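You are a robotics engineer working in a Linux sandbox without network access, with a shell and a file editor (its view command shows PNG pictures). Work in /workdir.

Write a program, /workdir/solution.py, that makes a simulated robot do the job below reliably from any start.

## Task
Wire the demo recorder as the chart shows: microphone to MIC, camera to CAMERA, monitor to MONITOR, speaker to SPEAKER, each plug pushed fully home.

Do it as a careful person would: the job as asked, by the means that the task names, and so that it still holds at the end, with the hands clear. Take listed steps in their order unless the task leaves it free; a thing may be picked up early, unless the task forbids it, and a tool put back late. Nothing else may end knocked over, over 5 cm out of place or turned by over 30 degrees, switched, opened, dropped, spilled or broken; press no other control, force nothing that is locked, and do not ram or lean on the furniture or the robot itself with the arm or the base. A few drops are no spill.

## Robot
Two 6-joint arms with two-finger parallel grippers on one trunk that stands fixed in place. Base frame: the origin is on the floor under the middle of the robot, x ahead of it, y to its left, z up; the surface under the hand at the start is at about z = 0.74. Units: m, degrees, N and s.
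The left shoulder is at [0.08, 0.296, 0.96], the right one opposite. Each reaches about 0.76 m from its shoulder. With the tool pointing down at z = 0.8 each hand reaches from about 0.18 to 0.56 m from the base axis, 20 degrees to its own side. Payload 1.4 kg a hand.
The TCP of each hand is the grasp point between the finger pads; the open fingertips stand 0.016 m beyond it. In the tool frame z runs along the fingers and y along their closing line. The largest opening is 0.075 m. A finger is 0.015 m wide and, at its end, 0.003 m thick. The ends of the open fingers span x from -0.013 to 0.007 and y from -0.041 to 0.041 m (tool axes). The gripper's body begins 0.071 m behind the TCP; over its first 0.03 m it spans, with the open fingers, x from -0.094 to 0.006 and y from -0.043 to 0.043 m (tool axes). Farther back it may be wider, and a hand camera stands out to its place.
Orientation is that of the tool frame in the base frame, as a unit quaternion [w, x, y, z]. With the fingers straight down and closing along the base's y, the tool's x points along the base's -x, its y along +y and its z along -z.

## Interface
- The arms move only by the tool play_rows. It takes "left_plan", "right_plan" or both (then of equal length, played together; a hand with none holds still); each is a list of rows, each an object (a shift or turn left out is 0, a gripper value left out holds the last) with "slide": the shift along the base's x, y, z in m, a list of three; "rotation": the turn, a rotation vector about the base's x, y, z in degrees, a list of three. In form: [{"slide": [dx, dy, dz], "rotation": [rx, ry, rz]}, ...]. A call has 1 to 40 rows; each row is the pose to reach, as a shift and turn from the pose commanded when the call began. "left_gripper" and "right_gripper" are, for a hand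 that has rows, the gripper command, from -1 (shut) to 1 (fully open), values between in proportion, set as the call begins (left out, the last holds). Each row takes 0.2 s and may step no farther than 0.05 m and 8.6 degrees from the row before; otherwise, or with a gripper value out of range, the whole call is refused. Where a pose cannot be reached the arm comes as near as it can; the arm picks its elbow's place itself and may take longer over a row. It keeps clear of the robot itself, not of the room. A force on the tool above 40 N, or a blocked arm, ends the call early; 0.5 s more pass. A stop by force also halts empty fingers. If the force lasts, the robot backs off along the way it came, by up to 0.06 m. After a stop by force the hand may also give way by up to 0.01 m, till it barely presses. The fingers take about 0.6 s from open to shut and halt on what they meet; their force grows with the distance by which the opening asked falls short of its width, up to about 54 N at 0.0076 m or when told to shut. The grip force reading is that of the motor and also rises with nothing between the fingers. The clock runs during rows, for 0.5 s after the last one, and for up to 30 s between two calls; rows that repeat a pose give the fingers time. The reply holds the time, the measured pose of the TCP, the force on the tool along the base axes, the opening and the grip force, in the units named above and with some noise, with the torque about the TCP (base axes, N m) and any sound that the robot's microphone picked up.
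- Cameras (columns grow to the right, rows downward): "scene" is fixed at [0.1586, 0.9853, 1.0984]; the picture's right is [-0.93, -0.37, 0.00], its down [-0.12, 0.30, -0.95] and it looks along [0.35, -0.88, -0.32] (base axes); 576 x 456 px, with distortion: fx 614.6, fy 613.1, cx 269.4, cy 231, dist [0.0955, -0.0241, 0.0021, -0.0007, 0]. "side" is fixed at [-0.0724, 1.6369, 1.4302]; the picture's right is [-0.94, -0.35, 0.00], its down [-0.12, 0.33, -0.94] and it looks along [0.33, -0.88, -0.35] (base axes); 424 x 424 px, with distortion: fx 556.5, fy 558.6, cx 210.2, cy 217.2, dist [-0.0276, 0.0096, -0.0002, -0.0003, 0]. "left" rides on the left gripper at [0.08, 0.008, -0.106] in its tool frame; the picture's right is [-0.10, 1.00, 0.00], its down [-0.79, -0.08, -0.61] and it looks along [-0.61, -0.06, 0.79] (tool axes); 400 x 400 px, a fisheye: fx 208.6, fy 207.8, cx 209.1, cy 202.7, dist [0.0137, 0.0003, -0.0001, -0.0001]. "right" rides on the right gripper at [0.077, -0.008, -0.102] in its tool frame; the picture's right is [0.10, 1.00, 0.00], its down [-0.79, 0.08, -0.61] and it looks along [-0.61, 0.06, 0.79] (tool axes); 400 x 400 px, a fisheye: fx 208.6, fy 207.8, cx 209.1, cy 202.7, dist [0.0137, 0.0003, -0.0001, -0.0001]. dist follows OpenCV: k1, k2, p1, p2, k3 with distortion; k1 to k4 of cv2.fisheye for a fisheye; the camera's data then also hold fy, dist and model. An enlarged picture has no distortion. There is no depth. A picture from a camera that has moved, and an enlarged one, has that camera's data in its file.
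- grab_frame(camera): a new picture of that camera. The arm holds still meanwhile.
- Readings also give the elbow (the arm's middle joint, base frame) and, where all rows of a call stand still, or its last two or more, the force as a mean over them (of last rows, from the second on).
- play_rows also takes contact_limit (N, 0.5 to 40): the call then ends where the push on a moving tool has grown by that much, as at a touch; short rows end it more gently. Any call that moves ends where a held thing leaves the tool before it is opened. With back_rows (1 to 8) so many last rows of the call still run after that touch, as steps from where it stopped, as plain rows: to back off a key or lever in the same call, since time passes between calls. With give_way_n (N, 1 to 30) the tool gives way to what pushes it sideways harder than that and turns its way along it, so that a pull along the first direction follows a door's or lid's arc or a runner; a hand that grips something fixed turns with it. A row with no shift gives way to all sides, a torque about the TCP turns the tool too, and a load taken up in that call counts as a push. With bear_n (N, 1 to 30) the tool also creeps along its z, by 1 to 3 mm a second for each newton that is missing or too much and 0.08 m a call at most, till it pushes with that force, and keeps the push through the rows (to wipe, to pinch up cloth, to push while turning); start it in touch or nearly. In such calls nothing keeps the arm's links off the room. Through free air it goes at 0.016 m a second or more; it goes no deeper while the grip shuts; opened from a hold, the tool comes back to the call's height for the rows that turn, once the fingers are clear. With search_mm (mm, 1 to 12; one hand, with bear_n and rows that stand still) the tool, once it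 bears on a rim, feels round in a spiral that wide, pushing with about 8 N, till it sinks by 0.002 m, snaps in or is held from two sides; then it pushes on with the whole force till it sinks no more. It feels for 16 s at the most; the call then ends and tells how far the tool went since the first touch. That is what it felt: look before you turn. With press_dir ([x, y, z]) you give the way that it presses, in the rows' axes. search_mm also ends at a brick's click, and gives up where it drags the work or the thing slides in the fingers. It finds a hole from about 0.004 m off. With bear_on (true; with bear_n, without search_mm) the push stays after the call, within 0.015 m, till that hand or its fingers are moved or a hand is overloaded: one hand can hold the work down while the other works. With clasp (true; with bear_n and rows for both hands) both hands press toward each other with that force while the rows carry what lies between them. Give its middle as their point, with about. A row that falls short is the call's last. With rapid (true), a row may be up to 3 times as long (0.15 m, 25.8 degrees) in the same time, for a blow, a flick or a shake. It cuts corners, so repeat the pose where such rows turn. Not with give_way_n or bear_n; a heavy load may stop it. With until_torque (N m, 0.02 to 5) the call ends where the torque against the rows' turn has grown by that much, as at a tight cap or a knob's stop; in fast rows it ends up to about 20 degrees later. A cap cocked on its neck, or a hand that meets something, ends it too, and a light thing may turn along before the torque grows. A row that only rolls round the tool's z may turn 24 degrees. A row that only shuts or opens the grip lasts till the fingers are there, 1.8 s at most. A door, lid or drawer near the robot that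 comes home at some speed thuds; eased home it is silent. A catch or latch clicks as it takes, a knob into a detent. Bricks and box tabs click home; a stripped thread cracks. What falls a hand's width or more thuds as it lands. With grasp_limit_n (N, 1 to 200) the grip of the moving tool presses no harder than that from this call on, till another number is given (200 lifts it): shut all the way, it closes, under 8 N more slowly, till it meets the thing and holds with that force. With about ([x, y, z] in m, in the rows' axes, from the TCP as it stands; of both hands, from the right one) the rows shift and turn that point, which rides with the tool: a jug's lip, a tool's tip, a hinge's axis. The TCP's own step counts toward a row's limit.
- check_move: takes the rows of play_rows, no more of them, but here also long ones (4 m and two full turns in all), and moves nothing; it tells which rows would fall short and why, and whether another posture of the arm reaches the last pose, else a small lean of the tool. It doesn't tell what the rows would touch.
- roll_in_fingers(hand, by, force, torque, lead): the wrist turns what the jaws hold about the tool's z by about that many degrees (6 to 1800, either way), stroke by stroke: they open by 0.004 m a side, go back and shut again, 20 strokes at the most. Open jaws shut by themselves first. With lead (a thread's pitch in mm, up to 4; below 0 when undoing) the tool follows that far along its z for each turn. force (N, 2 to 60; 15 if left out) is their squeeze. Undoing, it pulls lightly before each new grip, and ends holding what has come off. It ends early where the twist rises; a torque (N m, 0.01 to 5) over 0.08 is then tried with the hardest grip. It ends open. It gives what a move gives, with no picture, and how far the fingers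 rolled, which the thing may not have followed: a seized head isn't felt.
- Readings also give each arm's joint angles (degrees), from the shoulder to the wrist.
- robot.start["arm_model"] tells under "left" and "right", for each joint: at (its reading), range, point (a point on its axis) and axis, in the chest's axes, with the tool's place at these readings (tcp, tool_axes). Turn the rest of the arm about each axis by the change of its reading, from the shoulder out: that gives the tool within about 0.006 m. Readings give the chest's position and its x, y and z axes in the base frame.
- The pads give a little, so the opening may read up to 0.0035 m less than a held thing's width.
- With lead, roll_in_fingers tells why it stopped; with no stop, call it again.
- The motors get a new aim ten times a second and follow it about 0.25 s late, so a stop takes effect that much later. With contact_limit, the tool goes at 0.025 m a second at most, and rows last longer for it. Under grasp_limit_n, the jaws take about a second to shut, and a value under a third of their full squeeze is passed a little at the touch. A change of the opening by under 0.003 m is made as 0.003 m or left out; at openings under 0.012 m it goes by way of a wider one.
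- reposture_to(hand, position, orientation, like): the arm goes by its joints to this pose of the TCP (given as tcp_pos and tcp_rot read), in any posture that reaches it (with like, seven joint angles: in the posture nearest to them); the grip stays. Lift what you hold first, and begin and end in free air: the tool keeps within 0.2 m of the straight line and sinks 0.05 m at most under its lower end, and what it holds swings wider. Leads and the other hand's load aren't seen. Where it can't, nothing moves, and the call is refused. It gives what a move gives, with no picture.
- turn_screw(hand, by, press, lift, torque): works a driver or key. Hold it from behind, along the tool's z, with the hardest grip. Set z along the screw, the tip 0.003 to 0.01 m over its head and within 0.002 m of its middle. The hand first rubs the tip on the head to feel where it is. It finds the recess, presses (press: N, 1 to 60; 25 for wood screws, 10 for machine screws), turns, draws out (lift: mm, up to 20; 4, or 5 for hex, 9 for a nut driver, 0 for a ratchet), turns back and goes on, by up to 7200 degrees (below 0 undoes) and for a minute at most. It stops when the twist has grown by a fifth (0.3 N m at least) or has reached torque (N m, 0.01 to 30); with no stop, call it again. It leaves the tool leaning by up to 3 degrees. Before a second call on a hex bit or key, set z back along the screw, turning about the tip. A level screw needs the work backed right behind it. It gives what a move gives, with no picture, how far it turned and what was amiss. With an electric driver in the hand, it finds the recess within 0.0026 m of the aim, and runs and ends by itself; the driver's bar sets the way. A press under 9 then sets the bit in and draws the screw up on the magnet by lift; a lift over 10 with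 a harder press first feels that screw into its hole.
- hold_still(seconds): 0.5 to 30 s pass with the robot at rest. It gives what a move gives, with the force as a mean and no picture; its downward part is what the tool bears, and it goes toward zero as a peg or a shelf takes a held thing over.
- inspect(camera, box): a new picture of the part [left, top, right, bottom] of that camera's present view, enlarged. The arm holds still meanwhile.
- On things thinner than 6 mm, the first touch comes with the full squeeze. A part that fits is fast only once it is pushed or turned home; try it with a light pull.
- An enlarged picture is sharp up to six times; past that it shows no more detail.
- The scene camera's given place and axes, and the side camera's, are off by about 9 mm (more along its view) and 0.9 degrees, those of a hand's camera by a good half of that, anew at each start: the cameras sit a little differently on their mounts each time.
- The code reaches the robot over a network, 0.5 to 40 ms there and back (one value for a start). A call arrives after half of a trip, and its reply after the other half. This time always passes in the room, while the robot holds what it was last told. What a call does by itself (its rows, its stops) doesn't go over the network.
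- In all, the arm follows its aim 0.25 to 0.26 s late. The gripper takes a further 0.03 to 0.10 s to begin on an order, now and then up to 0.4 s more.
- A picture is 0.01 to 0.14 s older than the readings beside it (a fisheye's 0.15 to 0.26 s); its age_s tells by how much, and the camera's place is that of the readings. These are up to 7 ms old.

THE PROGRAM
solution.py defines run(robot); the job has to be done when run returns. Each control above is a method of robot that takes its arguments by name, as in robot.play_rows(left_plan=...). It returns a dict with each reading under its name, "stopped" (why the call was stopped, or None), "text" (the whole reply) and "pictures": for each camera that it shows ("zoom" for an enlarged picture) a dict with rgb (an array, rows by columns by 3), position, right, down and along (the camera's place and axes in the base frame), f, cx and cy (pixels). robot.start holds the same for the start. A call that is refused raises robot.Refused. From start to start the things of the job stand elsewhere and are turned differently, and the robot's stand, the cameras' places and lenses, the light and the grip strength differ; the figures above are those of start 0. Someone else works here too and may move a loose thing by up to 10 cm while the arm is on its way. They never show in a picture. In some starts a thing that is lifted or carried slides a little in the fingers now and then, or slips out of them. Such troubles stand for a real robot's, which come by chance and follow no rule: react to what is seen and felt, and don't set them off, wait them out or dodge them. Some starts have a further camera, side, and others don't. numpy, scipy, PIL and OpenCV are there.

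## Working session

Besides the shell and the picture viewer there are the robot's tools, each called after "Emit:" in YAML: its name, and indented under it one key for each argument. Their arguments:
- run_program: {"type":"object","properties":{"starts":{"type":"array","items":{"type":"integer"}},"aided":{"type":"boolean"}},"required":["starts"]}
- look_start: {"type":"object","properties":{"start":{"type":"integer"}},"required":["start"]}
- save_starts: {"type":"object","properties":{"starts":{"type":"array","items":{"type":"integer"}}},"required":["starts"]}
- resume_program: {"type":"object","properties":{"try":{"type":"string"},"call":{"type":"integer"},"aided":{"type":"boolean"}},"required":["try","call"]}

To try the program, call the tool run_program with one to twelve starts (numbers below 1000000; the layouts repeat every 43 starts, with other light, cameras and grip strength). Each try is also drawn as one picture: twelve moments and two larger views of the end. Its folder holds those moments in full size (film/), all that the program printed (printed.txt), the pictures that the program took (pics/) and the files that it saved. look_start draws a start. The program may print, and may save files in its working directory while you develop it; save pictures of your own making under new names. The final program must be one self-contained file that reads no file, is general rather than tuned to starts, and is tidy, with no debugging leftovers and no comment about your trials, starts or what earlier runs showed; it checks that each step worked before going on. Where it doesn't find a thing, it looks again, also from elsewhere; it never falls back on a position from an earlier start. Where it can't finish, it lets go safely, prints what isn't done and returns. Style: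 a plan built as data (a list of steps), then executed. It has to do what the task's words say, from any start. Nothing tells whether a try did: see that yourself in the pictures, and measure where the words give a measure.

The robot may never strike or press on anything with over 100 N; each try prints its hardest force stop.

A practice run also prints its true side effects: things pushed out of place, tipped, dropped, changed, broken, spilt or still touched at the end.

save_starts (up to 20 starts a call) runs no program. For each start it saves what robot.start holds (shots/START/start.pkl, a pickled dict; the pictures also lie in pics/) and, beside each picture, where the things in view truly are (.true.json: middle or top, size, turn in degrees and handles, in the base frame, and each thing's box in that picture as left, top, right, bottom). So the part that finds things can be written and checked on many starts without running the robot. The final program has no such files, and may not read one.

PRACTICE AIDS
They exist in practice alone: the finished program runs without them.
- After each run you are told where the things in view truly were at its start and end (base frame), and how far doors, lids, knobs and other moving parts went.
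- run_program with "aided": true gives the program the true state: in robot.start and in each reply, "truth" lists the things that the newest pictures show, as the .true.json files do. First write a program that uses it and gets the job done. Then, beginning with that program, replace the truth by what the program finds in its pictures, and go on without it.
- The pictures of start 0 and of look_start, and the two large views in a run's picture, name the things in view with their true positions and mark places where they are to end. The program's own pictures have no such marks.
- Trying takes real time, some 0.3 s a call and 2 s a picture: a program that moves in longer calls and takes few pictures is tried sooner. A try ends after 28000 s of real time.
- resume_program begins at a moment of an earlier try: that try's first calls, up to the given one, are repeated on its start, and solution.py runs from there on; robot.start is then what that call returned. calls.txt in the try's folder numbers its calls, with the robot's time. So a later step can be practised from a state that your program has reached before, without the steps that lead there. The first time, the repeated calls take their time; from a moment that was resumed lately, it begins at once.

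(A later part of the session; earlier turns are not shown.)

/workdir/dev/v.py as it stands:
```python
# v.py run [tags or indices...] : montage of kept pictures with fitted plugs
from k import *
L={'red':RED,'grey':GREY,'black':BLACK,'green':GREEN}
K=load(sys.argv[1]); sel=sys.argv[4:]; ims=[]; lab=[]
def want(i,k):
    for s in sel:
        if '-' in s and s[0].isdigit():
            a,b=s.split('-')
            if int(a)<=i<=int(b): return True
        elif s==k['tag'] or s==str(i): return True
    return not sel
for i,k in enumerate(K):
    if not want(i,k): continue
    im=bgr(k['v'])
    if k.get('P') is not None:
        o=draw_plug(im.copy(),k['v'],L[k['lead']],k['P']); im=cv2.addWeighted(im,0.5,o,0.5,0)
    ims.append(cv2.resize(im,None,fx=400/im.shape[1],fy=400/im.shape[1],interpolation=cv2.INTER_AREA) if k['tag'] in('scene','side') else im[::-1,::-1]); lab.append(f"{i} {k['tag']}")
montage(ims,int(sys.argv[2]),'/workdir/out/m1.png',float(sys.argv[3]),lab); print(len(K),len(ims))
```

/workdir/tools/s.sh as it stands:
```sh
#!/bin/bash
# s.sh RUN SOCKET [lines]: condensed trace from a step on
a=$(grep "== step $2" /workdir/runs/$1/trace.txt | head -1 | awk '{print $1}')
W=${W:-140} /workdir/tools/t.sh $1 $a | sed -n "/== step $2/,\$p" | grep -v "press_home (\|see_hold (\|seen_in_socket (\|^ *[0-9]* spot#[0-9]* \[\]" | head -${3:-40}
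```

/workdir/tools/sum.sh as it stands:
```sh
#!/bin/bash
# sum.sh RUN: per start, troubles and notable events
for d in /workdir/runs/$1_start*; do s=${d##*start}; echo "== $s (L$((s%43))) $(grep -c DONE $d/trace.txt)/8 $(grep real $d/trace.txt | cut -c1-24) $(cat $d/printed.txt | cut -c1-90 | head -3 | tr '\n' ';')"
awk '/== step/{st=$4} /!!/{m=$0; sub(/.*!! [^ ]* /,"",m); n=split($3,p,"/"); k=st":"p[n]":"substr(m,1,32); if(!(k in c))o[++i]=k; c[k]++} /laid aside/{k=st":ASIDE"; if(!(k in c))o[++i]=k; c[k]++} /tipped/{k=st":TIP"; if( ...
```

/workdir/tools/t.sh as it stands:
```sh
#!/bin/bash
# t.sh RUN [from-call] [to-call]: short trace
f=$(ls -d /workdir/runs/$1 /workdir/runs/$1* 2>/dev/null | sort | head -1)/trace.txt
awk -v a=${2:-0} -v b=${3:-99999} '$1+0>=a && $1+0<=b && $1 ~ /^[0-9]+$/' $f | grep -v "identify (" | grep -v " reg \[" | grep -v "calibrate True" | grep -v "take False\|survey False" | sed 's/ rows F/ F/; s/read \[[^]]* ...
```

Emit:
run_program:
  starts: [68,66,80,63,46,65,73,83,77,24,26,28]

```text
start 68: the program ran to its end; ended at 831 s after 607 calls; force stops 2, the hardest at 40 N; side effects: none; picture: runs/032_start68/film.png
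truly, at the start (base frame, m): red microphone lead middle [0.635, 0.415, 0.745]; red microphone plug middle [0.49, 0.417, 0.747], turned 80.0 degrees; red microphone plug middle [0.769, 0.361, 0.747], turned -101.0 degrees; grey video lead middle [0.612, 0.416, 0.744]; grey video plug middle [0.491, 0.35, 0.746], turned 110.0 degrees; grey video plug middle [0.746, 0.446, 0.747], turned -62.0 degrees; black video lead middle [0.599, -0.345, 0.743]; black video plug middle [0.474, -0.292, 0.746], turned 78.0 degrees; black video plug middle [0.735, -0.349, 0.746], turned -102.0 degrees; green speaker lead middle [0.522, -0.298, 0.748]; green speaker plug middle [0.387, -0.274, 0.746], turned 90.0 degrees; green speaker plug middle [0.659, -0.274, 0.746], turned -90.0 degrees
truly, at the end (base frame, m): red microphone lead middle [0.418, 0.201, 0.766]; red microphone plug middle [0.494, 0.119, 0.78], turned -90.0 degrees; red microphone plug middle [0.494, 0.29, 0.78], turned -89.0 degrees; grey video lead middle [0.555, 0.399, 0.743]; grey video plug middle [0.456, 0.307, 0.746], turned 121.0 degrees; black video lead middle [0.411, -0.06, 0.766]; black video plug middle [0.483, 0.006, 0.78], turned -89.0 degrees; black video plug middle [0.483, -0.131, 0.78], turned -89.0 degrees; green speaker lead middle [0.419, -0.135, 0.771]; green speaker plug middle [0.486, -0.049, 0.78], turned -90.0 degrees; green speaker plug middle [0.486, -0.225, 0.78], turned -90.0 degrees
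Not done: grey plug in CAMERA: the grey plug is out of reach
Not done: grey plug in camera: the lead's other plug is not in

start 66: the program ran to its end; ended at 957 s after 620 calls; force stops 3, the hardest at 40 N; side effects: none; picture: runs/032_start66/film.png
truly, at the start (base frame, m): red microphone lead middle [0.643, 0.354, 0.744]; red microphone plug middle [0.5, 0.32, 0.747], turned 94.0 degrees; red microphone plug middle [0.788, 0.337, 0.747], turned -86.0 degrees; grey video lead middle [0.516, 0.376, 0.744]; grey video plug middle [0.385, 0.34, 0.746], turned 94.0 degrees; grey video plug middle [0.651, 0.361, 0.746], turned -86.0 degrees; black video lead middle [0.591, -0.55, 0.743]; black video plug middle [0.458, -0.526, 0.746], turned 90.0 degrees; black video plug middle [0.725, -0.524, 0.746], turned -90.0 degrees; green speaker lead middle [0.572, -0.374, 0.743]; green speaker plug middle [0.435, -0.387, 0.746], turned 106.0 degrees; green speaker plug middle [0.696, -0.312, 0.746], turned -74.0 degrees
truly, at the end (base frame, m): red microphone lead middle [0.42, 0.102, 0.764]; red microphone plug middle [0.494, 0.019, 0.78], turned -90.0 degrees; red microphone plug middle [0.494, 0.19, 0.78], turned -90.0 degrees; grey video lead middle [0.413, 0.03, 0.763]; grey video plug middle [0.483, -0.036, 0.78], turned -91.0 degrees; grey video plug middle [0.483, 0.101, 0.781], turned -90.0 degrees; black video lead middle [0.411, -0.159, 0.766]; black video plug middle [0.483, -0.093, 0.78], turned -89.0 degrees; black video plug middle [0.483, -0.231, 0.78], turned -90.0 degrees; green speaker lead middle [0.419, -0.235, 0.768]; green speaker plug middle [0.486, -0.149, 0.78], turned -89.0 degrees; green speaker plug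 middle [0.486, -0.325, 0.78], turned -89.0 degrees

start 80: the program ran to its end; ended at 841 s after 562 calls; force stops 2, the hardest at 40 N; side effects: none; picture: runs/032_start80/film.png
truly, at the start (base frame, m): red microphone lead middle [0.591, 0.556, 0.744]; red microphone plug middle [0.446, 0.541, 0.747], turned 86.0 degrees; red microphone plug middle [0.731, 0.517, 0.747], turned -96.0 degrees; grey video lead middle [0.469, 0.523, 0.75]; grey video plug middle [0.362, 0.44, 0.746], turned 117.0 degrees; grey video plug middle [0.6, 0.561, 0.746], turned -63.0 degrees; black video lead middle [0.493, -0.321, 0.743]; black video plug middle [0.358, -0.329, 0.746], turned 104.0 degrees; black video plug middle [0.616, -0.263, 0.746], turned -76.0 degrees; green speaker lead middle [0.47, -0.258, 0.743]; green speaker plug middle [0.333, -0.247, 0.746], turned 96.0 degrees; green speaker plug middle [0.603, -0.219, 0.746], turned -84.0 degrees
truly, at the end (base frame, m): red microphone lead middle [0.37, 0.302, 0.763]; red microphone plug middle [0.443, 0.219, 0.78], turned -90.0 degrees; red microphone plug middle [0.444, 0.39, 0.78], turned -90.0 degrees; grey video lead middle [0.362, 0.23, 0.763]; grey video plug middle [0.433, 0.163, 0.78], turned -91.0 degrees; grey video plug middle [0.433, 0.301, 0.781], turned -89.0 degrees; black video lead middle [0.361, 0.041, 0.765]; black video plug middle [0.433, 0.107, 0.78], turned -90.0 degrees; black video plug middle [0.433, -0.031, 0.78], turned -90.0 degrees; green speaker lead middle [0.369, -0.035, 0.768]; green speaker plug middle [0.436, 0.051, 0.78], turned -89.0 degrees; green speaker plug middle [0.436, -0.125, 0.78], turned -89.0 degrees

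start 63: the program ran to its end; ended at 741 s after 497 calls; force stops 0; side effects: none; picture: runs/032_start63/film.png
truly, at the start (base frame, m): red microphone lead middle [0.488, 0.296, 0.744]; red microphone plug middle [0.363, 0.221, 0.747], turned 111.0 degrees; red microphone plug middle [0.632, 0.324, 0.747], turned -69.0 degrees; grey video lead middle [0.554, 0.38, 0.743]; grey video plug middle [0.435, 0.314, 0.746], turned 109.0 degrees; grey video plug middle [0.689, 0.398, 0.746], turned -71.0 degrees; black video lead middle [0.561, -0.494, 0.743]; black video plug middle [0.434, -0.444, 0.746], turned 79.0 degrees; black video plug middle [0.697, -0.494, 0.746], turned -101.0 degrees; green speaker lead middle [0.429, -0.353, 0.743]; green speaker plug middle [0.31, -0.282, 0.746], turned 70.0 degrees; green speaker plug middle [0.565, -0.377, 0.746], turned -110.0 degrees
truly, at the end (base frame, m): red microphone lead middle [0.369, 0.153, 0.765]; red microphone plug middle [0.444, 0.069, 0.78], turned -90.0 degrees; red microphone plug middle [0.444, 0.24, 0.78], turned -90.0 degrees; grey video lead middle [0.36, 0.08, 0.767]; grey video plug middle [0.433, 0.013, 0.78], turned -92.0 degrees; grey video plug middle [0.433, 0.151, 0.781], turned -90.0 degrees; black video lead middle [0.363, -0.11, 0.764]; black video plug middle [0.433, -0.043, 0.78], turned -90.0 degrees; black video plug middle [0.433, -0.181, 0.781], turned -90.0 degrees; green speaker lead middle [0.369, -0.185, 0.767]; green speaker plug middle [0.436, -0.099, 0.78], turned -90.0 degrees; green speaker plug middle [0.435, -0.275, 0.78], turned -89.0 degrees

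start 46: the program ran to its end; ended at 772 s after 512 calls; force stops 0; side effects: none; picture: runs/032_start46/film.png
truly, at the start (base frame, m): red microphone lead middle [0.463, 0.396, 0.744]; red microphone plug middle [0.324, 0.348, 0.747], turned 99.0 degrees; red microphone plug middle [0.609, 0.394, 0.747], turned -81.0 degrees; grey video lead middle [0.595, 0.43, 0.744]; grey video plug middle [0.464, 0.393, 0.746], turned 95.0 degrees; grey video plug middle [0.73, 0.417, 0.746], turned -85.0 degrees; black video lead middle [0.619, -0.366, 0.743]; black video plug middle [0.487, -0.401, 0.746], turned 116.0 degrees; black video plug middle [0.728, -0.286, 0.746], turned -64.0 degrees; green speaker lead middle [0.569, -0.302, 0.743]; green speaker plug middle [0.433, -0.325, 0.746], turned 110.0 degrees; green speaker plug middle [0.688, -0.231, 0.746], turned -70.0 degrees
truly, at the end (base frame, m): red microphone lead middle [0.371, 0.202, 0.763]; red microphone plug middle [0.444, 0.119, 0.78], turned -90.0 degrees; red microphone plug middle [0.444, 0.29, 0.78], turned -90.0 degrees; grey video lead middle [0.363, 0.13, 0.762]; grey video plug middle [0.433, 0.063, 0.78], turned -91.0 degrees; grey video plug middle [0.433, 0.201, 0.781], turned -90.0 degrees; black video lead middle [0.362, -0.06, 0.765]; black video plug middle [0.433, 0.006, 0.78], turned -89.0 degrees; black video plug middle [0.433, -0.131, 0.781], turned -90.0 degrees; green speaker lead middle [0.369, -0.135, 0.767]; green speaker plug middle [0.436, -0.049, 0.78], turned -89.0 degrees; green speaker plug middle [0.436, -0.225, 0.78], turned -90.0 degrees

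start 65: the program ran to its end; ended at 854 s after 555 calls; force stops 0; side effects: none; picture: runs/032_start65/film.png
truly, at the start (base frame, m): red microphone lead middle [0.535, 0.367, 0.745]; red microphone plug middle [0.395, 0.321, 0.747], turned 98.0 degrees; red microphone plug middle [0.681, 0.361, 0.747], turned -82.0 degrees; grey video lead middle [0.478, 0.368, 0.743]; grey video plug middle [0.345, 0.396, 0.746], turned 67.0 degrees; grey video plug middle [0.591, 0.293, 0.746], turned -113.0 degrees; black video lead middle [0.601, -0.456, 0.749]; black video plug middle [0.465, -0.461, 0.746], turned 102.0 degrees; black video plug middle [0.726, -0.405, 0.746], turned -78.0 degrees; green speaker lead middle [0.517, -0.439, 0.743]; green speaker plug middle [0.395, -0.374, 0.746], turned 73.0 degrees; green speaker plug middle [0.655, -0.455, 0.746], turned -107.0 degrees
truly, at the end (base frame, m): red microphone lead middle [0.37, 0.152, 0.763]; red microphone plug middle [0.444, 0.069, 0.78], turned -90.0 degrees; red microphone plug middle [0.444, 0.24, 0.78], turned -90.0 degrees; grey video lead middle [0.363, 0.08, 0.763]; grey video plug middle [0.433, 0.013, 0.78], turned -91.0 degrees; grey video plug middle [0.433, 0.151, 0.781], turned -90.0 degrees; black video lead middle [0.361, -0.11, 0.765]; black video plug middle [0.433, -0.043, 0.78], turned -89.0 degrees; black video plug middle [0.433, -0.181, 0.78], turned -90.0 degrees; green speaker lead middle [0.369, -0.185, 0.77]; green speaker plug middle [0.436, -0.099, 0.78], turned -89.0 degrees; green speaker plug middle [0.436, -0.275, 0.78], turned -90.0 degrees

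start 73: the program ran to its end; ended at 1121 s after 774 calls; force stops 1, the hardest at 40 N; side effects: none; picture: runs/032_start73/film.png
truly, at the start (base frame, m): red microphone lead middle [0.536, 0.461, 0.744]; red microphone plug middle [0.413, 0.386, 0.747], turned 115.0 degrees; red microphone plug middle [0.678, 0.483, 0.747], turned -67.0 degrees; grey video lead middle [0.594, 0.468, 0.745]; grey video plug middle [0.46, 0.481, 0.746], turned 69.0 degrees; grey video plug middle [0.717, 0.411, 0.746], turned -104.0 degrees; black video lead middle [0.585, -0.339, 0.743]; black video plug middle [0.45, -0.327, 0.746], turned 95.0 degrees; black video plug middle [0.716, -0.301, 0.746], turned -85.0 degrees; green speaker lead middle [0.458, -0.39, 0.743]; green speaker plug middle [0.34, -0.318, 0.746], turned 69.0 degrees; green speaker plug middle [0.594, -0.414, 0.746], turned -111.0 degrees
truly, at the end (base frame, m): red microphone lead middle [0.371, 0.202, 0.761]; red microphone plug middle [0.444, 0.119, 0.78], turned -90.0 degrees; red microphone plug middle [0.444, 0.29, 0.78], turned -90.0 degrees; grey video lead middle [0.353, 0.155, 0.76]; grey video plug middle [0.335, 0.199, 0.755], turned 116.0 degrees; grey video plug middle [0.433, 0.065, 0.78], turned -94.0 degrees; black video lead middle [0.361, -0.06, 0.765]; black video plug middle [0.433, 0.006, 0.78], turned -89.0 degrees; black video plug middle [0.433, -0.131, 0.78], turned -90.0 degrees; green speaker lead middle [0.369, -0.135, 0.768]; green speaker plug middle [0.436, -0.049, 0.78], turned -89.0 degrees; green speaker plug middle [0.436, -0.225, 0.78], turned -89.0 degrees
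Not done: grey plug in camera: the fingers closed on more than the plug

start 83: the program ran to its end; ended at 948 s after 619 calls; force stops 0; side effects: none; picture: runs/032_start83/film.png
truly, at the start (base frame, m): red microphone lead middle [0.51, 0.532, 0.744]; red microphone plug middle [0.374, 0.477, 0.747], turned 102.0 degrees; red microphone plug middle [0.656, 0.537, 0.747], turned -78.0 degrees; grey video lead middle [0.587, 0.55, 0.75]; grey video plug middle [0.453, 0.573, 0.746], turned 70.0 degrees; grey video plug middle [0.704, 0.482, 0.746], turned -110.0 degrees; black video lead middle [0.565, -0.325, 0.743]; black video plug middle [0.429, -0.331, 0.746], turned 103.0 degrees; black video plug middle [0.689, -0.27, 0.746], turned -77.0 degrees; green speaker plug middle [0.437, -0.201, 0.746], turned 90.0 degrees; green speaker plug middle [0.709, -0.199, 0.746], turned -90.0 degrees; mixing palette middle [0.654, -0.671, 0.929], turned -89.0 degrees
truly, at the end (base frame, m): red microphone lead middle [0.369, 0.302, 0.766]; red microphone plug middle [0.444, 0.219, 0.78], turned -90.0 degrees; red microphone plug middle [0.444, 0.39, 0.78], turned -90.0 degrees; grey video lead middle [0.363, 0.229, 0.764]; grey video plug middle [0.433, 0.163, 0.78], turned -91.0 degrees; grey video plug middle [0.433, 0.301, 0.781], turned -90.0 degrees; black video lead middle [0.36, 0.04, 0.765]; black video plug middle [0.432, 0.106, 0.78], turned -87.0 degrees; black video plug middle [0.433, -0.031, 0.78], turned -91.0 degrees; green speaker lead middle [0.369, -0.036, 0.769]; green speaker plug middle [0.435, 0.051, 0.78], turned -89.0 degrees; green speaker plug middle [0.436, -0.125, 0.78], turned -90.0 degrees; mixing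 palette middle [0.654, -0.671, 0.929], turned -89.0 degrees

start 77: the program ran to its end; ended at 837 s after 555 calls; force stops 0; side effects: none; picture: runs/032_start77/film.png
truly, at the start (base frame, m): red microphone lead middle [0.51, 0.411, 0.749]; red microphone plug middle [0.38, 0.345, 0.747], turned 107.0 degrees; red microphone plug middle [0.655, 0.43, 0.747], turned -73.0 degrees; grey video lead middle [0.587, 0.48, 0.743]; grey video plug middle [0.467, 0.414, 0.746], turned 108.0 degrees; grey video plug middle [0.722, 0.496, 0.746], turned -72.0 degrees; black video lead middle [0.607, -0.283, 0.748]; black video plug middle [0.474, -0.251, 0.746], turned 87.0 degrees; black video plug middle [0.741, -0.264, 0.746], turned -93.0 degrees; green speaker lead middle [0.5, -0.327, 0.743]; green speaker plug middle [0.365, -0.297, 0.746], turned 88.0 degrees
truly, at the end (base frame, m): red microphone lead middle [0.419, 0.251, 0.767]; red microphone plug middle [0.494, 0.169, 0.78], turned -90.0 degrees; red microphone plug middle [0.494, 0.34, 0.78], turned -90.0 degrees; grey video lead middle [0.409, 0.179, 0.77]; grey video plug middle [0.483, 0.113, 0.78], turned -91.0 degrees; grey video plug middle [0.483, 0.251, 0.781], turned -89.0 degrees; black video lead middle [0.41, -0.009, 0.768]; black video plug middle [0.483, 0.057, 0.78], turned -89.0 degrees; black video plug middle [0.483, -0.081, 0.78], turned -91.0 degrees; green speaker lead middle [0.419, -0.085, 0.771]; green speaker plug middle [0.486, 0.001, 0.78], turned -90.0 degrees; green speaker plug middle [0.486, -0.175, 0.78], turned -90.0 degrees

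start 24: the program ran to its end; ended at 755 s after 499 calls; force stops 0; side effects: none; picture: runs/032_start24/film.png
truly, at the start (base frame, m): red microphone lead middle [0.486, 0.345, 0.744]; red microphone plug middle [0.359, 0.273, 0.747], turned 110.0 degrees; red microphone plug middle [0.631, 0.369, 0.747], turned -70.0 degrees; grey video lead middle [0.521, 0.495, 0.743]; grey video plug middle [0.392, 0.452, 0.746], turned 97.0 degrees; grey video plug middle [0.657, 0.487, 0.746], turned -83.0 degrees; black video lead middle [0.519, -0.404, 0.743]; black video plug middle [0.384, -0.389, 0.746], turned 95.0 degrees; black video plug middle [0.65, -0.368, 0.746], turned -85.0 degrees; green speaker lead middle [0.532, -0.315, 0.743]; green speaker plug middle [0.4, -0.274, 0.746], turned 83.0 degrees; green speaker plug middle [0.67, -0.305, 0.746], turned -97.0 degrees
truly, at the end (base frame, m): red microphone lead middle [0.37, 0.202, 0.764]; red microphone plug middle [0.444, 0.119, 0.78], turned -90.0 degrees; red microphone plug middle [0.444, 0.29, 0.78], turned -90.0 degrees; grey video lead middle [0.361, 0.13, 0.766]; grey video plug middle [0.433, 0.063, 0.78], turned -91.0 degrees; grey video plug middle [0.433, 0.201, 0.78], turned -90.0 degrees; black video lead middle [0.361, -0.059, 0.765]; black video plug middle [0.433, 0.007, 0.78], turned -89.0 degrees; black video plug middle [0.433, -0.131, 0.78], turned -90.0 degrees; green speaker lead middle [0.369, -0.135, 0.768]; green speaker plug middle [0.436, -0.049, 0.78], turned -90.0 degrees; green speaker plug middle [0.436, -0.225, 0.78], turned -90.0 degrees

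start 26: the program ran to its end; ended at 720 s after 479 calls; force stops 0; side effects: none; picture: runs/032_start26/film.png
truly, at the start (base frame, m): red microphone lead middle [0.595, 0.393, 0.744]; red microphone plug middle [0.45, 0.412, 0.747], turned 73.0 degrees; red microphone plug middle [0.724, 0.325, 0.747], turned -107.0 degrees; grey video lead middle [0.561, 0.514, 0.743]; grey video plug middle [0.427, 0.492, 0.746], turned 88.0 degrees; grey video plug middle [0.694, 0.484, 0.746], turned -92.0 degrees; black video lead middle [0.457, -0.438, 0.743]; black video plug middle [0.325, -0.406, 0.746], turned 87.0 degrees; black video plug middle [0.591, -0.42, 0.746], turned -93.0 degrees; green speaker lead middle [0.435, -0.345, 0.743]; green speaker plug middle [0.311, -0.284, 0.746], turned 74.0 degrees; green speaker plug middle [0.573, -0.357, 0.746], turned -106.0 degrees
truly, at the end (base frame, m): red microphone lead middle [0.369, 0.202, 0.764]; red microphone plug middle [0.444, 0.119, 0.78], turned -90.0 degrees; red microphone plug middle [0.444, 0.29, 0.78], turned -90.0 degrees; grey video lead middle [0.36, 0.13, 0.766]; grey video plug middle [0.433, 0.063, 0.78], turned -91.0 degrees; grey video plug middle [0.433, 0.201, 0.78], turned -90.0 degrees; black video lead middle [0.362, -0.059, 0.765]; black video plug middle [0.433, 0.007, 0.78], turned -89.0 degrees; black video plug middle [0.433, -0.131, 0.78], turned -90.0 degrees; green speaker lead middle [0.369, -0.135, 0.767]; green speaker plug middle [0.436, -0.049, 0.78], turned -90.0 degrees; green speaker plug middle [0.436, -0.225, 0.78], turned -90.0 degrees

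start 28: the program ran to its end; ended at 784 s after 517 calls; force stops 0; side effects: none; picture: runs/032_start28/film.png
truly, at the start (base frame, m): red microphone lead middle [0.597, 0.372, 0.744]; red microphone plug middle [0.455, 0.339, 0.747], turned 93.0 degrees; red microphone plug middle [0.742, 0.354, 0.747], turned -87.0 degrees; grey video lead middle [0.47, 0.472, 0.743]; grey video plug middle [0.342, 0.426, 0.746], turned 99.0 degrees; grey video plug middle [0.606, 0.467, 0.746], turned -81.0 degrees; black video lead middle [0.559, -0.474, 0.743]; black video plug middle [0.425, -0.451, 0.746], turned 91.0 degrees; black video plug middle [0.691, -0.446, 0.746], turned -89.0 degrees; green speaker lead middle [0.526, -0.377, 0.743]; green speaker plug middle [0.391, -0.345, 0.746], turned 87.0 degrees; green speaker plug middle [0.663, -0.358, 0.746], turned -93.0 degrees
truly, at the end (base frame, m): red microphone lead middle [0.369, 0.152, 0.765]; red microphone plug middle [0.444, 0.069, 0.78], turned -90.0 degrees; red microphone plug middle [0.444, 0.24, 0.78], turned -90.0 degrees; grey video lead middle [0.36, 0.08, 0.769]; grey video plug middle [0.433, 0.013, 0.78], turned -91.0 degrees; grey video plug middle [0.433, 0.151, 0.781], turned -90.0 degrees; black video lead middle [0.361, -0.109, 0.765]; black video plug middle [0.433, -0.044, 0.78], turned -89.0 degrees; black video plug middle [0.433, -0.181, 0.78], turned -91.0 degrees; green speaker lead middle [0.369, -0.185, 0.768]; green speaker plug middle [0.436, -0.099, 0.78], turned -89.0 degrees; green speaker plug middle [0.435, -0.275, 0.78], turned -89.0 degrees
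```

```bash
cd /workdir; tools/sum.sh 032
```

```text
== 24 (L24) 8/8  499 real 943 s cpu 41 s 
microphone:push:the left arm was stopped: stoppe x3; monitor:turn; speaker:push:the right arm was stopped: stopp; 
== 26 (L26) 8/8  479 real 929 s cpu 40 s 
== 28 (L28) 8/8  517 real 1000 s cpu 42  
camera:turn; monitor:turn; 
== 46 (L3) 8/8  512 real 984 s cpu 45 s 
MIC:ASIDE; microphone:push:the left arm was stopped: stoppe x2; 
== 63 (L20) 8/8  497 real 963 s cpu 41 s 
MIC:push:the left arm was stopped: stoppe; MONITOR:take:something lies under the fingers; 
== 65 (L22) 8/8  555 real 1120 s cpu 49  
MIC:ASIDE; camera:turn; MONITOR:ASIDE; 
== 66 (L23) 8/8  620 real 1171 s cpu 51  
MIC:ASIDE; MIC:push:the left arm was stopped: stoppe x4; microphone:push:the left arm was stopped: stoppe x10; microphone:let_go:the plug is not home; camera:turn; speaker:push:the right arm was stopped: stopp; 
== 68 (L25) 6/8  607 real 1004 s cpu 66  Not done: grey plug in CAMERA: the grey plug is out of reach;Not done: grey plug in camera: the lead's other plug is not in;
MIC:take:something lies under the fingers; MIC:take:the fingers did not get the plug; MIC:lay_aside:the grey plug is out of reach; CAMERA:turn_round:the grey plug is out of reach x18; camera:connect:the lead's other plug is not in x2; MONITOR:ASIDE; SPEAKER:push:the right arm was stopped: stopp x4; SPEAKER:let_go:the plug is not home; 
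== 73 (L30) 7/8  774 real 1674 s cpu 64  Not done: grey plug in camera: the fingers closed on more than the plug;
MIC:ASIDE; CAMERA:see_hold:the plug has slid in the fingers; CAMERA:go:the way is not free; camera:turn; camera:enter:the plug did not find the socket; camera:see_hold:the plug has slid in the fingers; camera:take:the fingers closed on more than  x16; 
== 77 (L34) 8/8  555 real 1092 s cpu 47  
microphone:see_hold:the plug has slid in the fingers; CAMERA:see_hold:the plug has slid in the fingers; MONITOR:ASIDE; speaker:turn; 
== 80 (L37) 8/8  562 real 1071 s cpu 50  
MIC:ASIDE; MONITOR:let_go:the plug is not home; MONITOR:go:the way is not free; MONITOR:push:the right arm was stopped: stopp x2; monitor:turn; 
== 83 (L40) 8/8  619 real 1216 s cpu 51  
MIC:ASIDE; CAMERA:enter:the plug did not find the socket; camera:see_hold:the plug has slid in the fingers; monitor:turn; speaker:push:the right arm was stopped: stopp x2; 
```

```bash
cd /workdir; tools/t.sh 032_start68 19 75 | grep -v "see_hold (" | head -32; W=125 tools/s.sh 032_start73 CAMERA 62 | grep -v "touch (\|enter ("
```

```text
 19 calibrated left row (506.9 26.2 753.4 | 0.1 -2.5 -0.2)
 21 spot#8 [('0.95', '1 379 170'), ('0.42', '51 378 10')]
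 22 plug (0.6 379.9 7.4 | 169.6 0.4 -0.0)
 23 spot#11 [('0.63', '-18 310 -140')]
 23 in the way False
 25 reg#12 crossed False [ 0. 0. 0. -0. -0. -0.]
 27 crossed True
 29 spot#13 [('0.64', '-14 312 -160')]
 31 spot#14 [('0.88', '-8 314 -160')]
 32 plug (-8.2 314.5 5.8 | -160.6 -1.5 -0.2)
 35 fit#18 take (-9.0 314.8 5.9 | -160.3 -0.2 -0.2) q 0.98 rel (0.7 -0.5 -0.1 | 0.4 -0.2 -0.2)
 36 !! connect/attempt/lay_aside/take something lies under the fingers
 36 recover w 44.2
 42 spot#21 [('0.95', '9 378 170'), ('0.43', '158 405 0'), ('0.41', '95 393 30')]
 43 plug (7.0 378.7 7.5 | 169.2 1.2 -0.0)
 44 spot#24 [('0.88', '-3 312 -160')]
 44 in the way False
 46 reg#25 crossed False [ 0. 0. 0. -0. 0. -0.]
 48 crossed True
 50 spot#26 [('0.89', '-9 314 -160')]
 51 plug (-7.8 314.7 5.7 | -160.6 -1.5 -0.1)
 54 fit#30 take (-9.1 314.8 5.9 | -160.2 -0.3 -0.1) q 0.98 rel (1.2 -0.5 -0.1 | 0.4 -0.3 -0.1)
 57 !! connect/attempt/lay_aside/take the fingers did not get the plug
 57 recover w 0.0
 63 spot#33 [('0.96', '10 378 170'), ('0.43', '146 404 170'), ('0.41', '99 393 30')]
 64 plug (10.0 378.2 7.7 | 168.7 1.7 -0.0)
 65 spot#36 [('0.47', '-1 300 -160')]
 65 in the way False
 67 reg#37 crossed False [ 0. 0. 0. -0. 0. 0.]
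 69 crossed True
 71 spot#38 [('0.66', '-5 304 -160')]
 72 plug (-3.1 303.3 5.8 | -154.3 -1.6 -0.6)
 164 == step CAMERA
 166 spot#67 [('0.98', '-141 499 180')]
 167 plug (-140.1 500.1 6.0 | 179.8 2.4 0.6)
 170 fit#71 take (-138.4 499.7 6.2 | 179.5 1.5 0.0) q 0.95 rel (-1.7 0.4 0.2 | -0.2 1.5 0.0)
 173 took at (-140.1 500.1 4.4 | -0.2 24.0 0.0) w 20.2
 177 laid (-135.0 318.6 66.0 | 130.2 24.1 -0.1)
 179 spot#73 [('0.97', '-130 315 -80'), ('0.94', '-56 513 50')]
 180 plug (-130.2 317.6 5.5 | -76.0 3.0 0.6)
 183 fit#77 take (-130.9 314.8 5.8 | -71.4 1.7 0.2) q 0.88 rel (2.5 -1.3 -0.1 | 4.6 1.7 0.2)
 186 took at (-131.6 323.4 6.4 | -76.0 0.0 0.0) w 20.2
 188 hold (7.8 -0.3 0.0 | -0.1 7.7 0.2)
 196 !! connect/attempt/insert/measure_hold/see_hold the plug has slid in the fingers
 196 recover w 20.2
 198 !! connect/recover/go the way is not free
 202 spot#81 [('0.87', '-147 199 100')]
 204 spot#82 [('0.97', '-148 200 100'), ('0.65', '-30 22 120')]
 205 plug (-148.4 199.0 5.7 | 102.4 0.1 -1.8)
 208 fit#86 take (-148.6 198.7 5.9 | 102.5 -0.3 -0.1) q 0.94 rel (-0.3 0.3 -0.1 | 0.1 -0.3 -0.1)
 211 took at (-147.1 193.2 6.4 | 81.4 0.0 0.0) w 20.3
 214 hold (9.1 -0.2 -1.0 | -0.1 -1.5 0.3)
 222 hold (8.1 -0.2 -0.5 | -0.2 -1.2 0.3)
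 238 [play_rows] heard: snap
 245 in socket (-14.7 28.2 39.9 | 0.2 1.3 0.2)
 245 DONE CAMERA
 245 == step camera
 247 spot#91 [('0.41', '-195 71 50')]
 249 spot#93 [('0.70', '-197 75 -20')]
 250 plug (-197.7 75.8 6.1 | -19.5 1.3 -1.9)
 253 fit#99 take (-197.2 74.3 5.9 | -34.1 0.6 0.1) q 0.94 rel (1.0 -1.2 -0.1 | -14.7 0.6 0.1)
 256 took at (-203.4 77.8 4.6 | -19.5 45.0 0.0) w 20.2
 260 laid (-119.1 166.7 69.6 | 12.4 43.6 -12.4)
 262 spot#100 [('0.78', '-126 169 180')]
 263 plug (-128.0 167.1 5.5 | 0.9 0.2 0.2)
 266 fit#104 take (-128.0 166.8 6.0 | 1.0 0.1 -0.0) q 0.94 rel (0.0 -0.3 -0.0 | 0.1 0.1 -0.0)
 268 [play_rows] stopped in row 4 (left hand): the force on the tool passed its limit at 40 N (the readings are from after th
 269 took at (-134.0 167.0 6.4 | -20.1 0.0 0.0) w 20.4
 271 hold (5.8 -0.1 -1.4 | -0.2 7.9 0.9)
 287 hold (10.2 -0.3 -3.4 | -0.4 7.3 1.6)
 345 !! connect/attempt/insert/enter the plug did not find the socket
 348 !! connect/attempt/insert/measure_hold/see_hold the plug has slid in the fingers
 348 recover w 19.9
 358 spot#121 [('0.89', '-107 171 10')]
 359 plug (-110.3 170.9 6.6 | 14.3 -3.1 0.8)
 362 fit#125 take (-105.6 173.7 6.3 | 16.7 -0.4 0.3) q 0.64 rel (5.2 1.5 0.3 | 2.5 -0.4 0.3)
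 362 fit#126 take (-112.7 172.4 14.2 | 16.8 -8.7 -4.0) q 0.87 rel (-3.1 2.0 4.7 | 2.7 -20.7 -4.6)
 362 fit#127 take (-112.9 172.3 15.3 | 15.3 0.9 -6.8) q 0.74 rel (-3.4 2.0 2.5 | 1.1 -23.1 -7.2)
```

```bash
cd /workdir; python3 dev/v.py 032_start73 4 0.85 77 78 79 80 93 100 104 105 121 126 128 129; tools/t.sh 032_start73 262 272 | cut -c1-220; W=260 tools/t.sh 032_start73 268 268
```

```text
286 12
 262 spot#100 [('0.78', '-126 169 180')]
 263 plug (-128.0 167.1 5.5 | 0.9 0.2 0.2)
 266 fit#104 take (-128.0 166.8 6.0 | 1.0 0.1 -0.0) q 0.94 rel (0.0 -0.3 -0.0 | 0.1 0.1 -0.0)
 268 [play_rows] stopped in row 4 (left hand): the force on the tool passed its limit at 40 N (the readings are from after the stop); 
 269 took at (-134.0 167.0 6.4 | -20.1 0.0 0.0) w 20.4
 271 fit#105 see_hold (-92.7 179.9 56.8 | -2.1 37.2 -1.8) q 0.58 rel (-1.2 -0.1 -1.0 | -0.2 7.9 0.9)
 271 fit#106 see_hold (-92.5 180.0 56.3 | -2.2 38.9 -2.8) q 0.53 rel (-0.6 -0.0 -0.2 | -0.3 -0.4 0.0)
 271 fit#107 see_hold (-89.8 180.1 59.6 | -1.4 16.3 -2.6) q 0.26 rel (0.2 -0.0 1.6 | -0.5 -3.0 -0.3)
 271 fit#108 see_hold (-94.0 179.8 55.9 | -2.5 45.9 -3.0) q 0.56 rel (-1.2 -0.2 -0.5 | -0.1 -3.4 0.1)
 271 fit#109 see_hold (-90.1 180.3 59.9 | -1.7 15.8 -2.7) q 0.26 rel (-0.0 0.1 0.6 | -0.9 6.5 -0.4)
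 271 hold (5.8 -0.1 -1.4 | -0.2 7.9 0.9)
 268 [play_rows] stopped in row 4 (left hand): the force on the tool passed its limit at 40 N (the readings are from after the stop); 
```

View /workdir/out/m1.png

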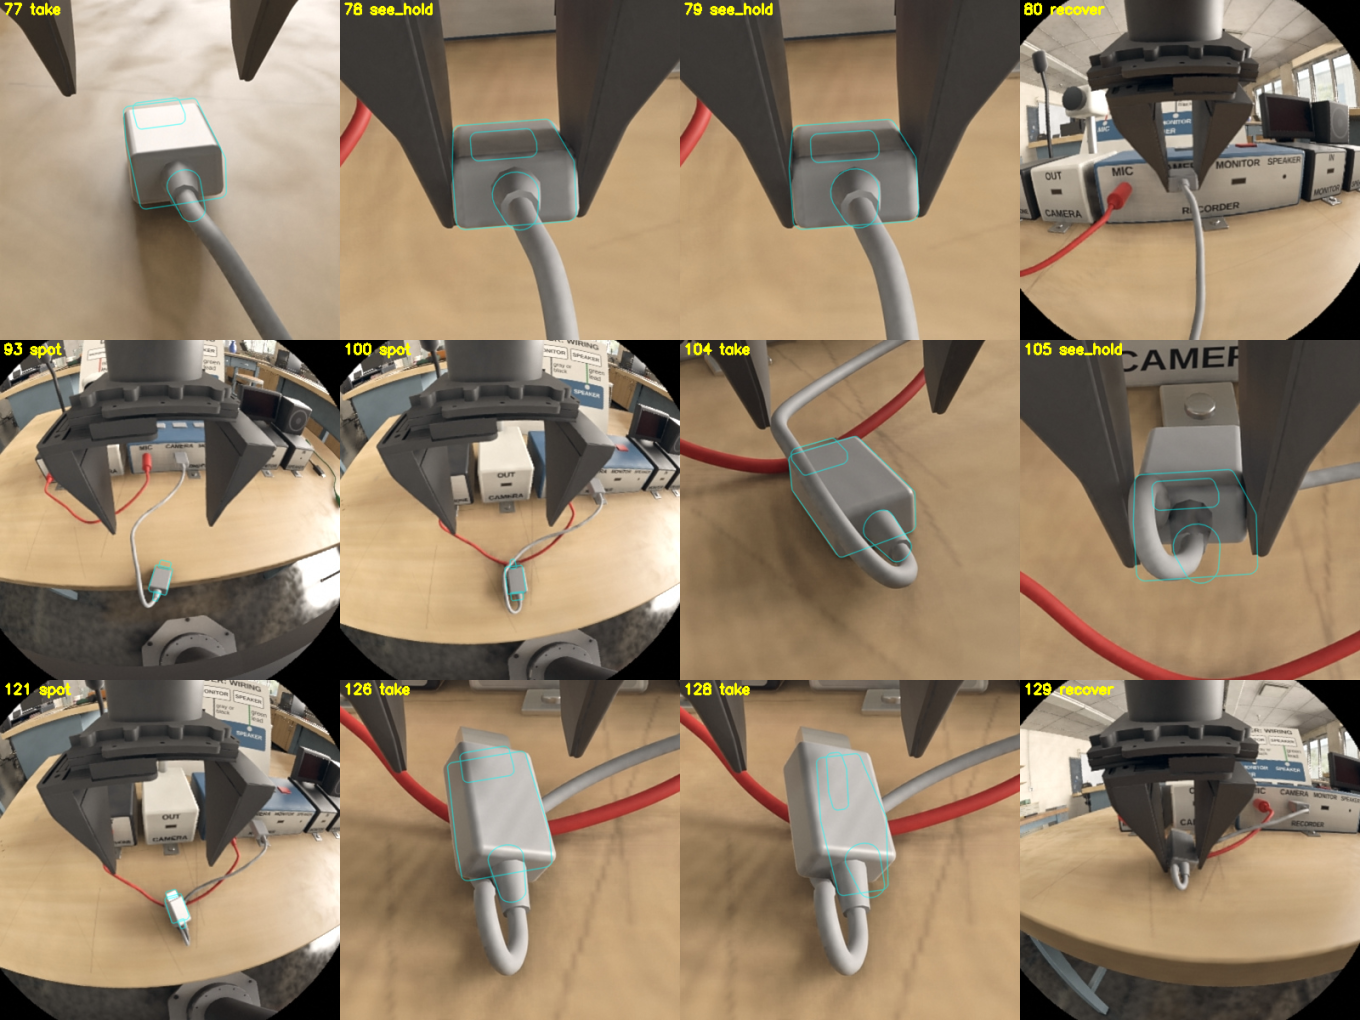

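```bash
cd /workdir; for x in "63 lies" "77 slid" "83 slid" "83 find.the" ; do set -- $x; echo "== $1"; W=125 tools/t.sh 032_start$1 | grep -B7 "!!.*$2" | grep -v "spot#\|plug (" ; done | cut -c1-125; echo; grep -h " hold (" runs/03[02]_*/trace.txt | awk '{gsub(/[()|]/,""); print $7}' | python3 -c "
import sys,numpy as np
v=np.array([float(x) for x in sys.stdin]); print(len(v),np.percentile(v,[0,1,5,25,50,75,95,99,100]))"
```

```text
== 63
 268 in the way False
 270 reg#89 crossed False [ 0. 0. 0. -0. 0. -0.]
 272 crossed False
 275 fit#91 take (-9.2 -429.0 6.1 | 169.1 0.8 -0.5) q 0.95 rel (-1.6 -0.6 0.1 | 0.0 0.8 -0.5)
 276 !! connect/attempt/turn_round/take something lies under the fingers
== 77
 97 hold (6.3 -0.2 0.4 | 0.5 -4.2 0.0)
 104 touch (0.7 254.3 50.1 | 0.2 -0.3 -0.3) F 4 f [-8. 0. 1.] w 13.5 from [-3.5 -2.1 -0.4]
 105 fit#38 see_hold (-91.2 277.0 57.5 | -0.3 28.6 -0.3) q 0.72 rel (0.0 0.1 0.1 | -0.3 3.4 -0.1)
 105 fit#39 see_hold (-91.0 277.1 57.4 | 0.1 29.2 0.1) q 0.71 rel (0.0 0.1 1.1 | 0.1 -5.9 -0.0)
 105 fit#40 see_hold (-90.5 276.2 59.3 | -1.4 18.5 -0.6) q 0.50 rel (0.0 -0.8 1.0 | -1.4 3.4 -0.1)
 105 fit#41 see_hold (-92.1 276.9 56.0 | -1.6 38.7 -0.8) q 0.82 rel (-0.0 -0.1 0.3 | -1.2 -6.5 0.2)
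 105 fit#42 see_hold (-90.4 276.2 61.2 | 0.0 9.5 -0.2) q 0.46 rel (0.1 -0.7 2.0 | -0.1 4.4 0.0)
 105 !! connect/attempt/insert/measure_hold/see_hold the plug has slid in the fingers
--
 187 fit#74 see_hold (-94.9 52.2 57.0 | -0.3 31.9 -0.1) q 0.77 rel (-2.5 -0.1 1.6 | -0.3 -7.9 0.6)
 187 fit#75 see_hold (-94.7 51.7 56.5 | 0.3 24.6 0.5) q 0.56 rel (-2.1 -0.6 -0.3 | 0.3 4.8 0.8)
 187 fit#76 see_hold (-97.4 52.2 53.6 | -0.1 46.6 -0.1) q 0.60 rel (-1.9 -0.1 -1.7 | 0.1 -3.1 0.3)
 187 fit#77 see_hold (-93.3 52.0 58.8 | 0.2 -2.4 -0.9) q 0.63 rel (-1.3 -0.3 1.3 | -0.0 -12.2 -0.5)
 187 hold (9.1 0.3 -0.7 | 0.2 -3.5 0.1)
 194 touch (8.5 27.2 55.9 | 0.1 -1.2 -0.4) F 4 f [-9. 3. 1.] w 19.8 from [-2.2 -0.5 0.2]
 195 fit#78 see_hold (-99.7 52.4 56.5 | 0.1 12.9 -0.4) q 0.95 rel (0.1 -0.1 -1.2 | -0.2 -13.5 -0.1)
 195 !! connect/attempt/insert/measure_hold/see_hold the plug has slid in the fingers
== 83
 301 DONE CAMERA
 301 == step camera
 307 fit#89 take (-171.2 184.2 5.9 | 114.5 -0.2 -0.2) q 0.95 rel (0.2 0.4 -0.1 | -0.1 -0.2 -0.2)
 310 took at (-168.3 178.8 6.4 | 100.6 0.0 0.0) w 20.4
 312 fit#90 see_hold (-96.4 188.8 52.8 | 0.0 16.1 -1.3) q 0.86 rel (0.9 -0.2 -0.5 | 0.2 -14.1 -0.8)
 312 !! connect/attempt/insert/measure_hold/see_hold the plug has slid in the fingers
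== 83
 236 enter (0.4 30.3 38.8 | 0.1 0.4 0.3) F 4 f [-4. -0. 2.] w 20.0
 244 touch (0.5 27.7 41.2 | -0.7 0.1 -0.0) F 4 f [-9. 1. 2.] w 20.0 from [-2.6 -0.5 0.1]
 246 enter (0.1 30.6 40.7 | -0.3 0.0 0.2) F 4 f [-4. 0. 3.] w 20.0
 254 touch (0.5 28.5 39.8 | -0.6 0.6 0.1) F 4 f [-10. 1. 2.] w 20.0 from [-3.2 -1.2 0.4]
 256 enter (0.3 27.9 39.5 | -0.2 0.1 0.2) F 4 f [ 1. -3. -2.] w 20.0
 264 touch (0.1 27.7 41.4 | -0.4 0.0 0.3) F 4 f [-9. 1. 2.] w 20.0 from [-3.5 -0.7 -0.2]
 266 enter (0.2 31.9 40.1 | 0.4 0.0 0.8) F 4 f [-0. -1. -2.] w 20.0
 267 !! connect/attempt/insert/enter the plug did not find the socket

326 [-7.7   -5.5   -4.6   -2.7   -1.7   -0.9    1.175  7.175  7.9  ]
```

```bash
cd /workdir; tools/t.sh 032_start66 | sed -n '/== step microphone/,/DONE microphone/p' | grep -v "spot#\|plug (\|see_hold (\|seen_in_socket (\|!! .*push" | cut -c1-118 | head -60
```

```text
 121 == step microphone
 127 fit#49 take (-121.0 253.7 7.3 | 91.1 -0.2 0.0) q 0.94 rel (-0.8 0.9 0.1 | 0.1 -0.2 0.0)
 130 took at (-120.0 248.5 6.4 | 77.0 0.0 0.0) w 13.8
 132 hold (8.0 -0.4 0.6 | 1.1 -7.4 -0.1)
 139 touch (2.0 254.4 51.0 | 0.0 0.2 -0.1) F 4 f [-8. 1. 1.] w 13.8 from [-4. -1.3 0.2]
 140 hold (6.2 -0.4 1.4 | 1.3 -7.7 -0.3)
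 147 touch (0.2 254.7 40.7 | 0.1 0.3 0.3) F 4 f [-10. 2. 2.] w 13.8 from [-3.1 0.3 0.3]
 149 enter (-0.0 255.5 39.3 | 0.5 -0.0 -0.0) F 4 f [-2. -0. 3.] w 13.8
 157 touch (0.2 254.7 40.1 | 0.0 1.0 0.3) F 4 f [-10. 1. 1.] w 13.8 from [-3.7 0.9 0.1]
 159 enter (0.2 255.4 38.6 | -0.0 0.6 0.1) F 4 f [-4. -1. 3.] w 13.8
 167 touch (0.5 254.3 40.7 | -0.3 0.7 -0.2) F 4 f [-10. 1. 2.] w 13.8 from [-5.4 0.1 0.1]
 169 enter (-0.1 255.3 39.0 | 0.0 -0.2 0.1) F 4 f [-4. -0. 3.] w 13.8
 177 touch (0.1 256.5 40.9 | -0.0 0.4 0.1) F 4 f [-10. 1. 2.] w 13.8 from [-2.6 0. 0.1]
 179 enter (0.5 256.4 39.3 | 0.3 -0.1 -0.3) F 4 f [-4. -0. 3.] w 13.8
 187 touch (0.6 255.2 40.5 | 0.1 0.5 -0.1) F 4 f [-10. 0. 2.] w 13.8 from [-3. -1.7 1.2]
 189 enter (0.6 257.4 37.5 | 0.3 -0.1 -0.0) F 4 f [-4. -1. 2.] w 13.8
 197 touch (0.8 254.3 40.8 | -0.1 0.3 -0.0) F 4 f [-9. 1. 1.] w 13.8 from [-3.3 -0.1 -0.2]
 199 enter (8.0 255.7 45.9 | 0.7 -1.7 -0.1) F 4 f [-1. -2. -2.] w 13.8
 201 press_home (7.7 255.9 44.2 | 0.8 0.1 0.1) F 4 f [-12. 1. 3.] w 13.8
 203 press_home (7.9 255.6 44.3 | 0.6 0.2 0.1) F 7 f [-17. 1. 5.] w 13.8
 205 press_home (8.2 255.7 44.1 | 0.7 0.1 0.0) F 11 f [-21. 0. 3.] w 13.8
 207 press_home (8.2 255.6 44.0 | 0.5 0.4 0.1) F 15 f [-24. 2. 6.] w 13.8
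 209 press_home (8.2 255.7 43.7 | 0.4 0.6 0.1) F 18 f [-28. 1. 4.] w 13.8
 210 [play_rows] stopped in row 8 (left hand): the arm was blocked; 
 211 press_home (8.5 255.9 43.9 | 0.3 0.6 0.1) 
 212 [play_rows] stopped in row 9 (left hand): the arm was blocked; 
 213 press_home (8.6 256.0 43.4 | 0.4 1.5 0.4) 
 214 [play_rows] stopped in row 9 (left hand): the arm was blocked; 
 215 press_home (9.3 255.6 43.6 | 0.1 1.5 0.4) 
 216 [play_rows] stopped in row 9 (left hand): the arm was blocked; 
 217 press_home (9.0 255.6 43.2 | 0.1 1.4 0.3) 
 218 [play_rows] stopped in row 9 (left hand): the arm was blocked; 
 219 press_home (9.2 255.9 43.1 | 0.2 1.6 0.3) 
 220 [play_rows] stopped in row 9 (left hand): the arm was blocked; 
 221 press_home (9.1 256.0 42.8 | 0.1 1.5 0.3) 
 227 in socket (-41.3 253.6 40.1 | 2.1 -0.4 -0.1)
 227 !! connect/attempt/insert/let_go the plug is not home
 227 recover w 75.0
 234 in socket (-41.1 253.3 40.1 | 2.0 -0.4 -0.0)
 241 push_again (4.1 252.6 40.1 | -0.3 -0.5 0.0) 
 243 press_home (4.3 252.6 40.4 | -0.4 0.2 0.0) F 4 f [-10. 0. 2.] w 13.8
 245 press_home (4.5 252.6 40.1 | -0.5 0.2 0.0) F 7 f [-13. 2. 2.] w 13.8
 247 press_home (4.5 252.5 39.6 | -0.5 0.4 0.0) F 11 f [-20. 2. 2.] w 13.8
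 249 press_home (4.5 252.3 39.7 | -0.5 0.4 0.0) F 15 f [-23. 1. 3.] w 13.8
 251 press_home (4.7 252.9 39.6 | -0.5 0.4 0.1) F 18 f [-24. 0. 4.] w 13.8
 253 press_home (4.4 252.9 39.8 | -0.3 0.6 -0.1) F 20 f [-26. 1. 3.] w 13.8
 254 [play_rows] stopped in row 6 (left hand): the arm was blocked; 
 255 press_home (5.1 253.1 40.0 | -0.2 0.6 0.0) 
 256 [play_rows] stopped in row 9 (left hand): the arm was blocked; 
 257 press_home (5.8 253.3 40.5 | -0.2 1.4 0.2) 
 258 [play_rows] stopped in row 9 (left hand): the arm was blocked; 
 259 press_home (6.4 253.1 40.7 | -0.3 1.3 -0.0) 
 260 [play_rows] heard: snap | stopped in row 9 (left hand): the arm was blocked; 
 261 press_home (27.2 255.3 48.5 | 0.3 -2.1 -0.3) 
 267 in socket (-15.5 255.0 40.2 | 0.0 -1.6 -0.3)
 267 DONE microphone
```

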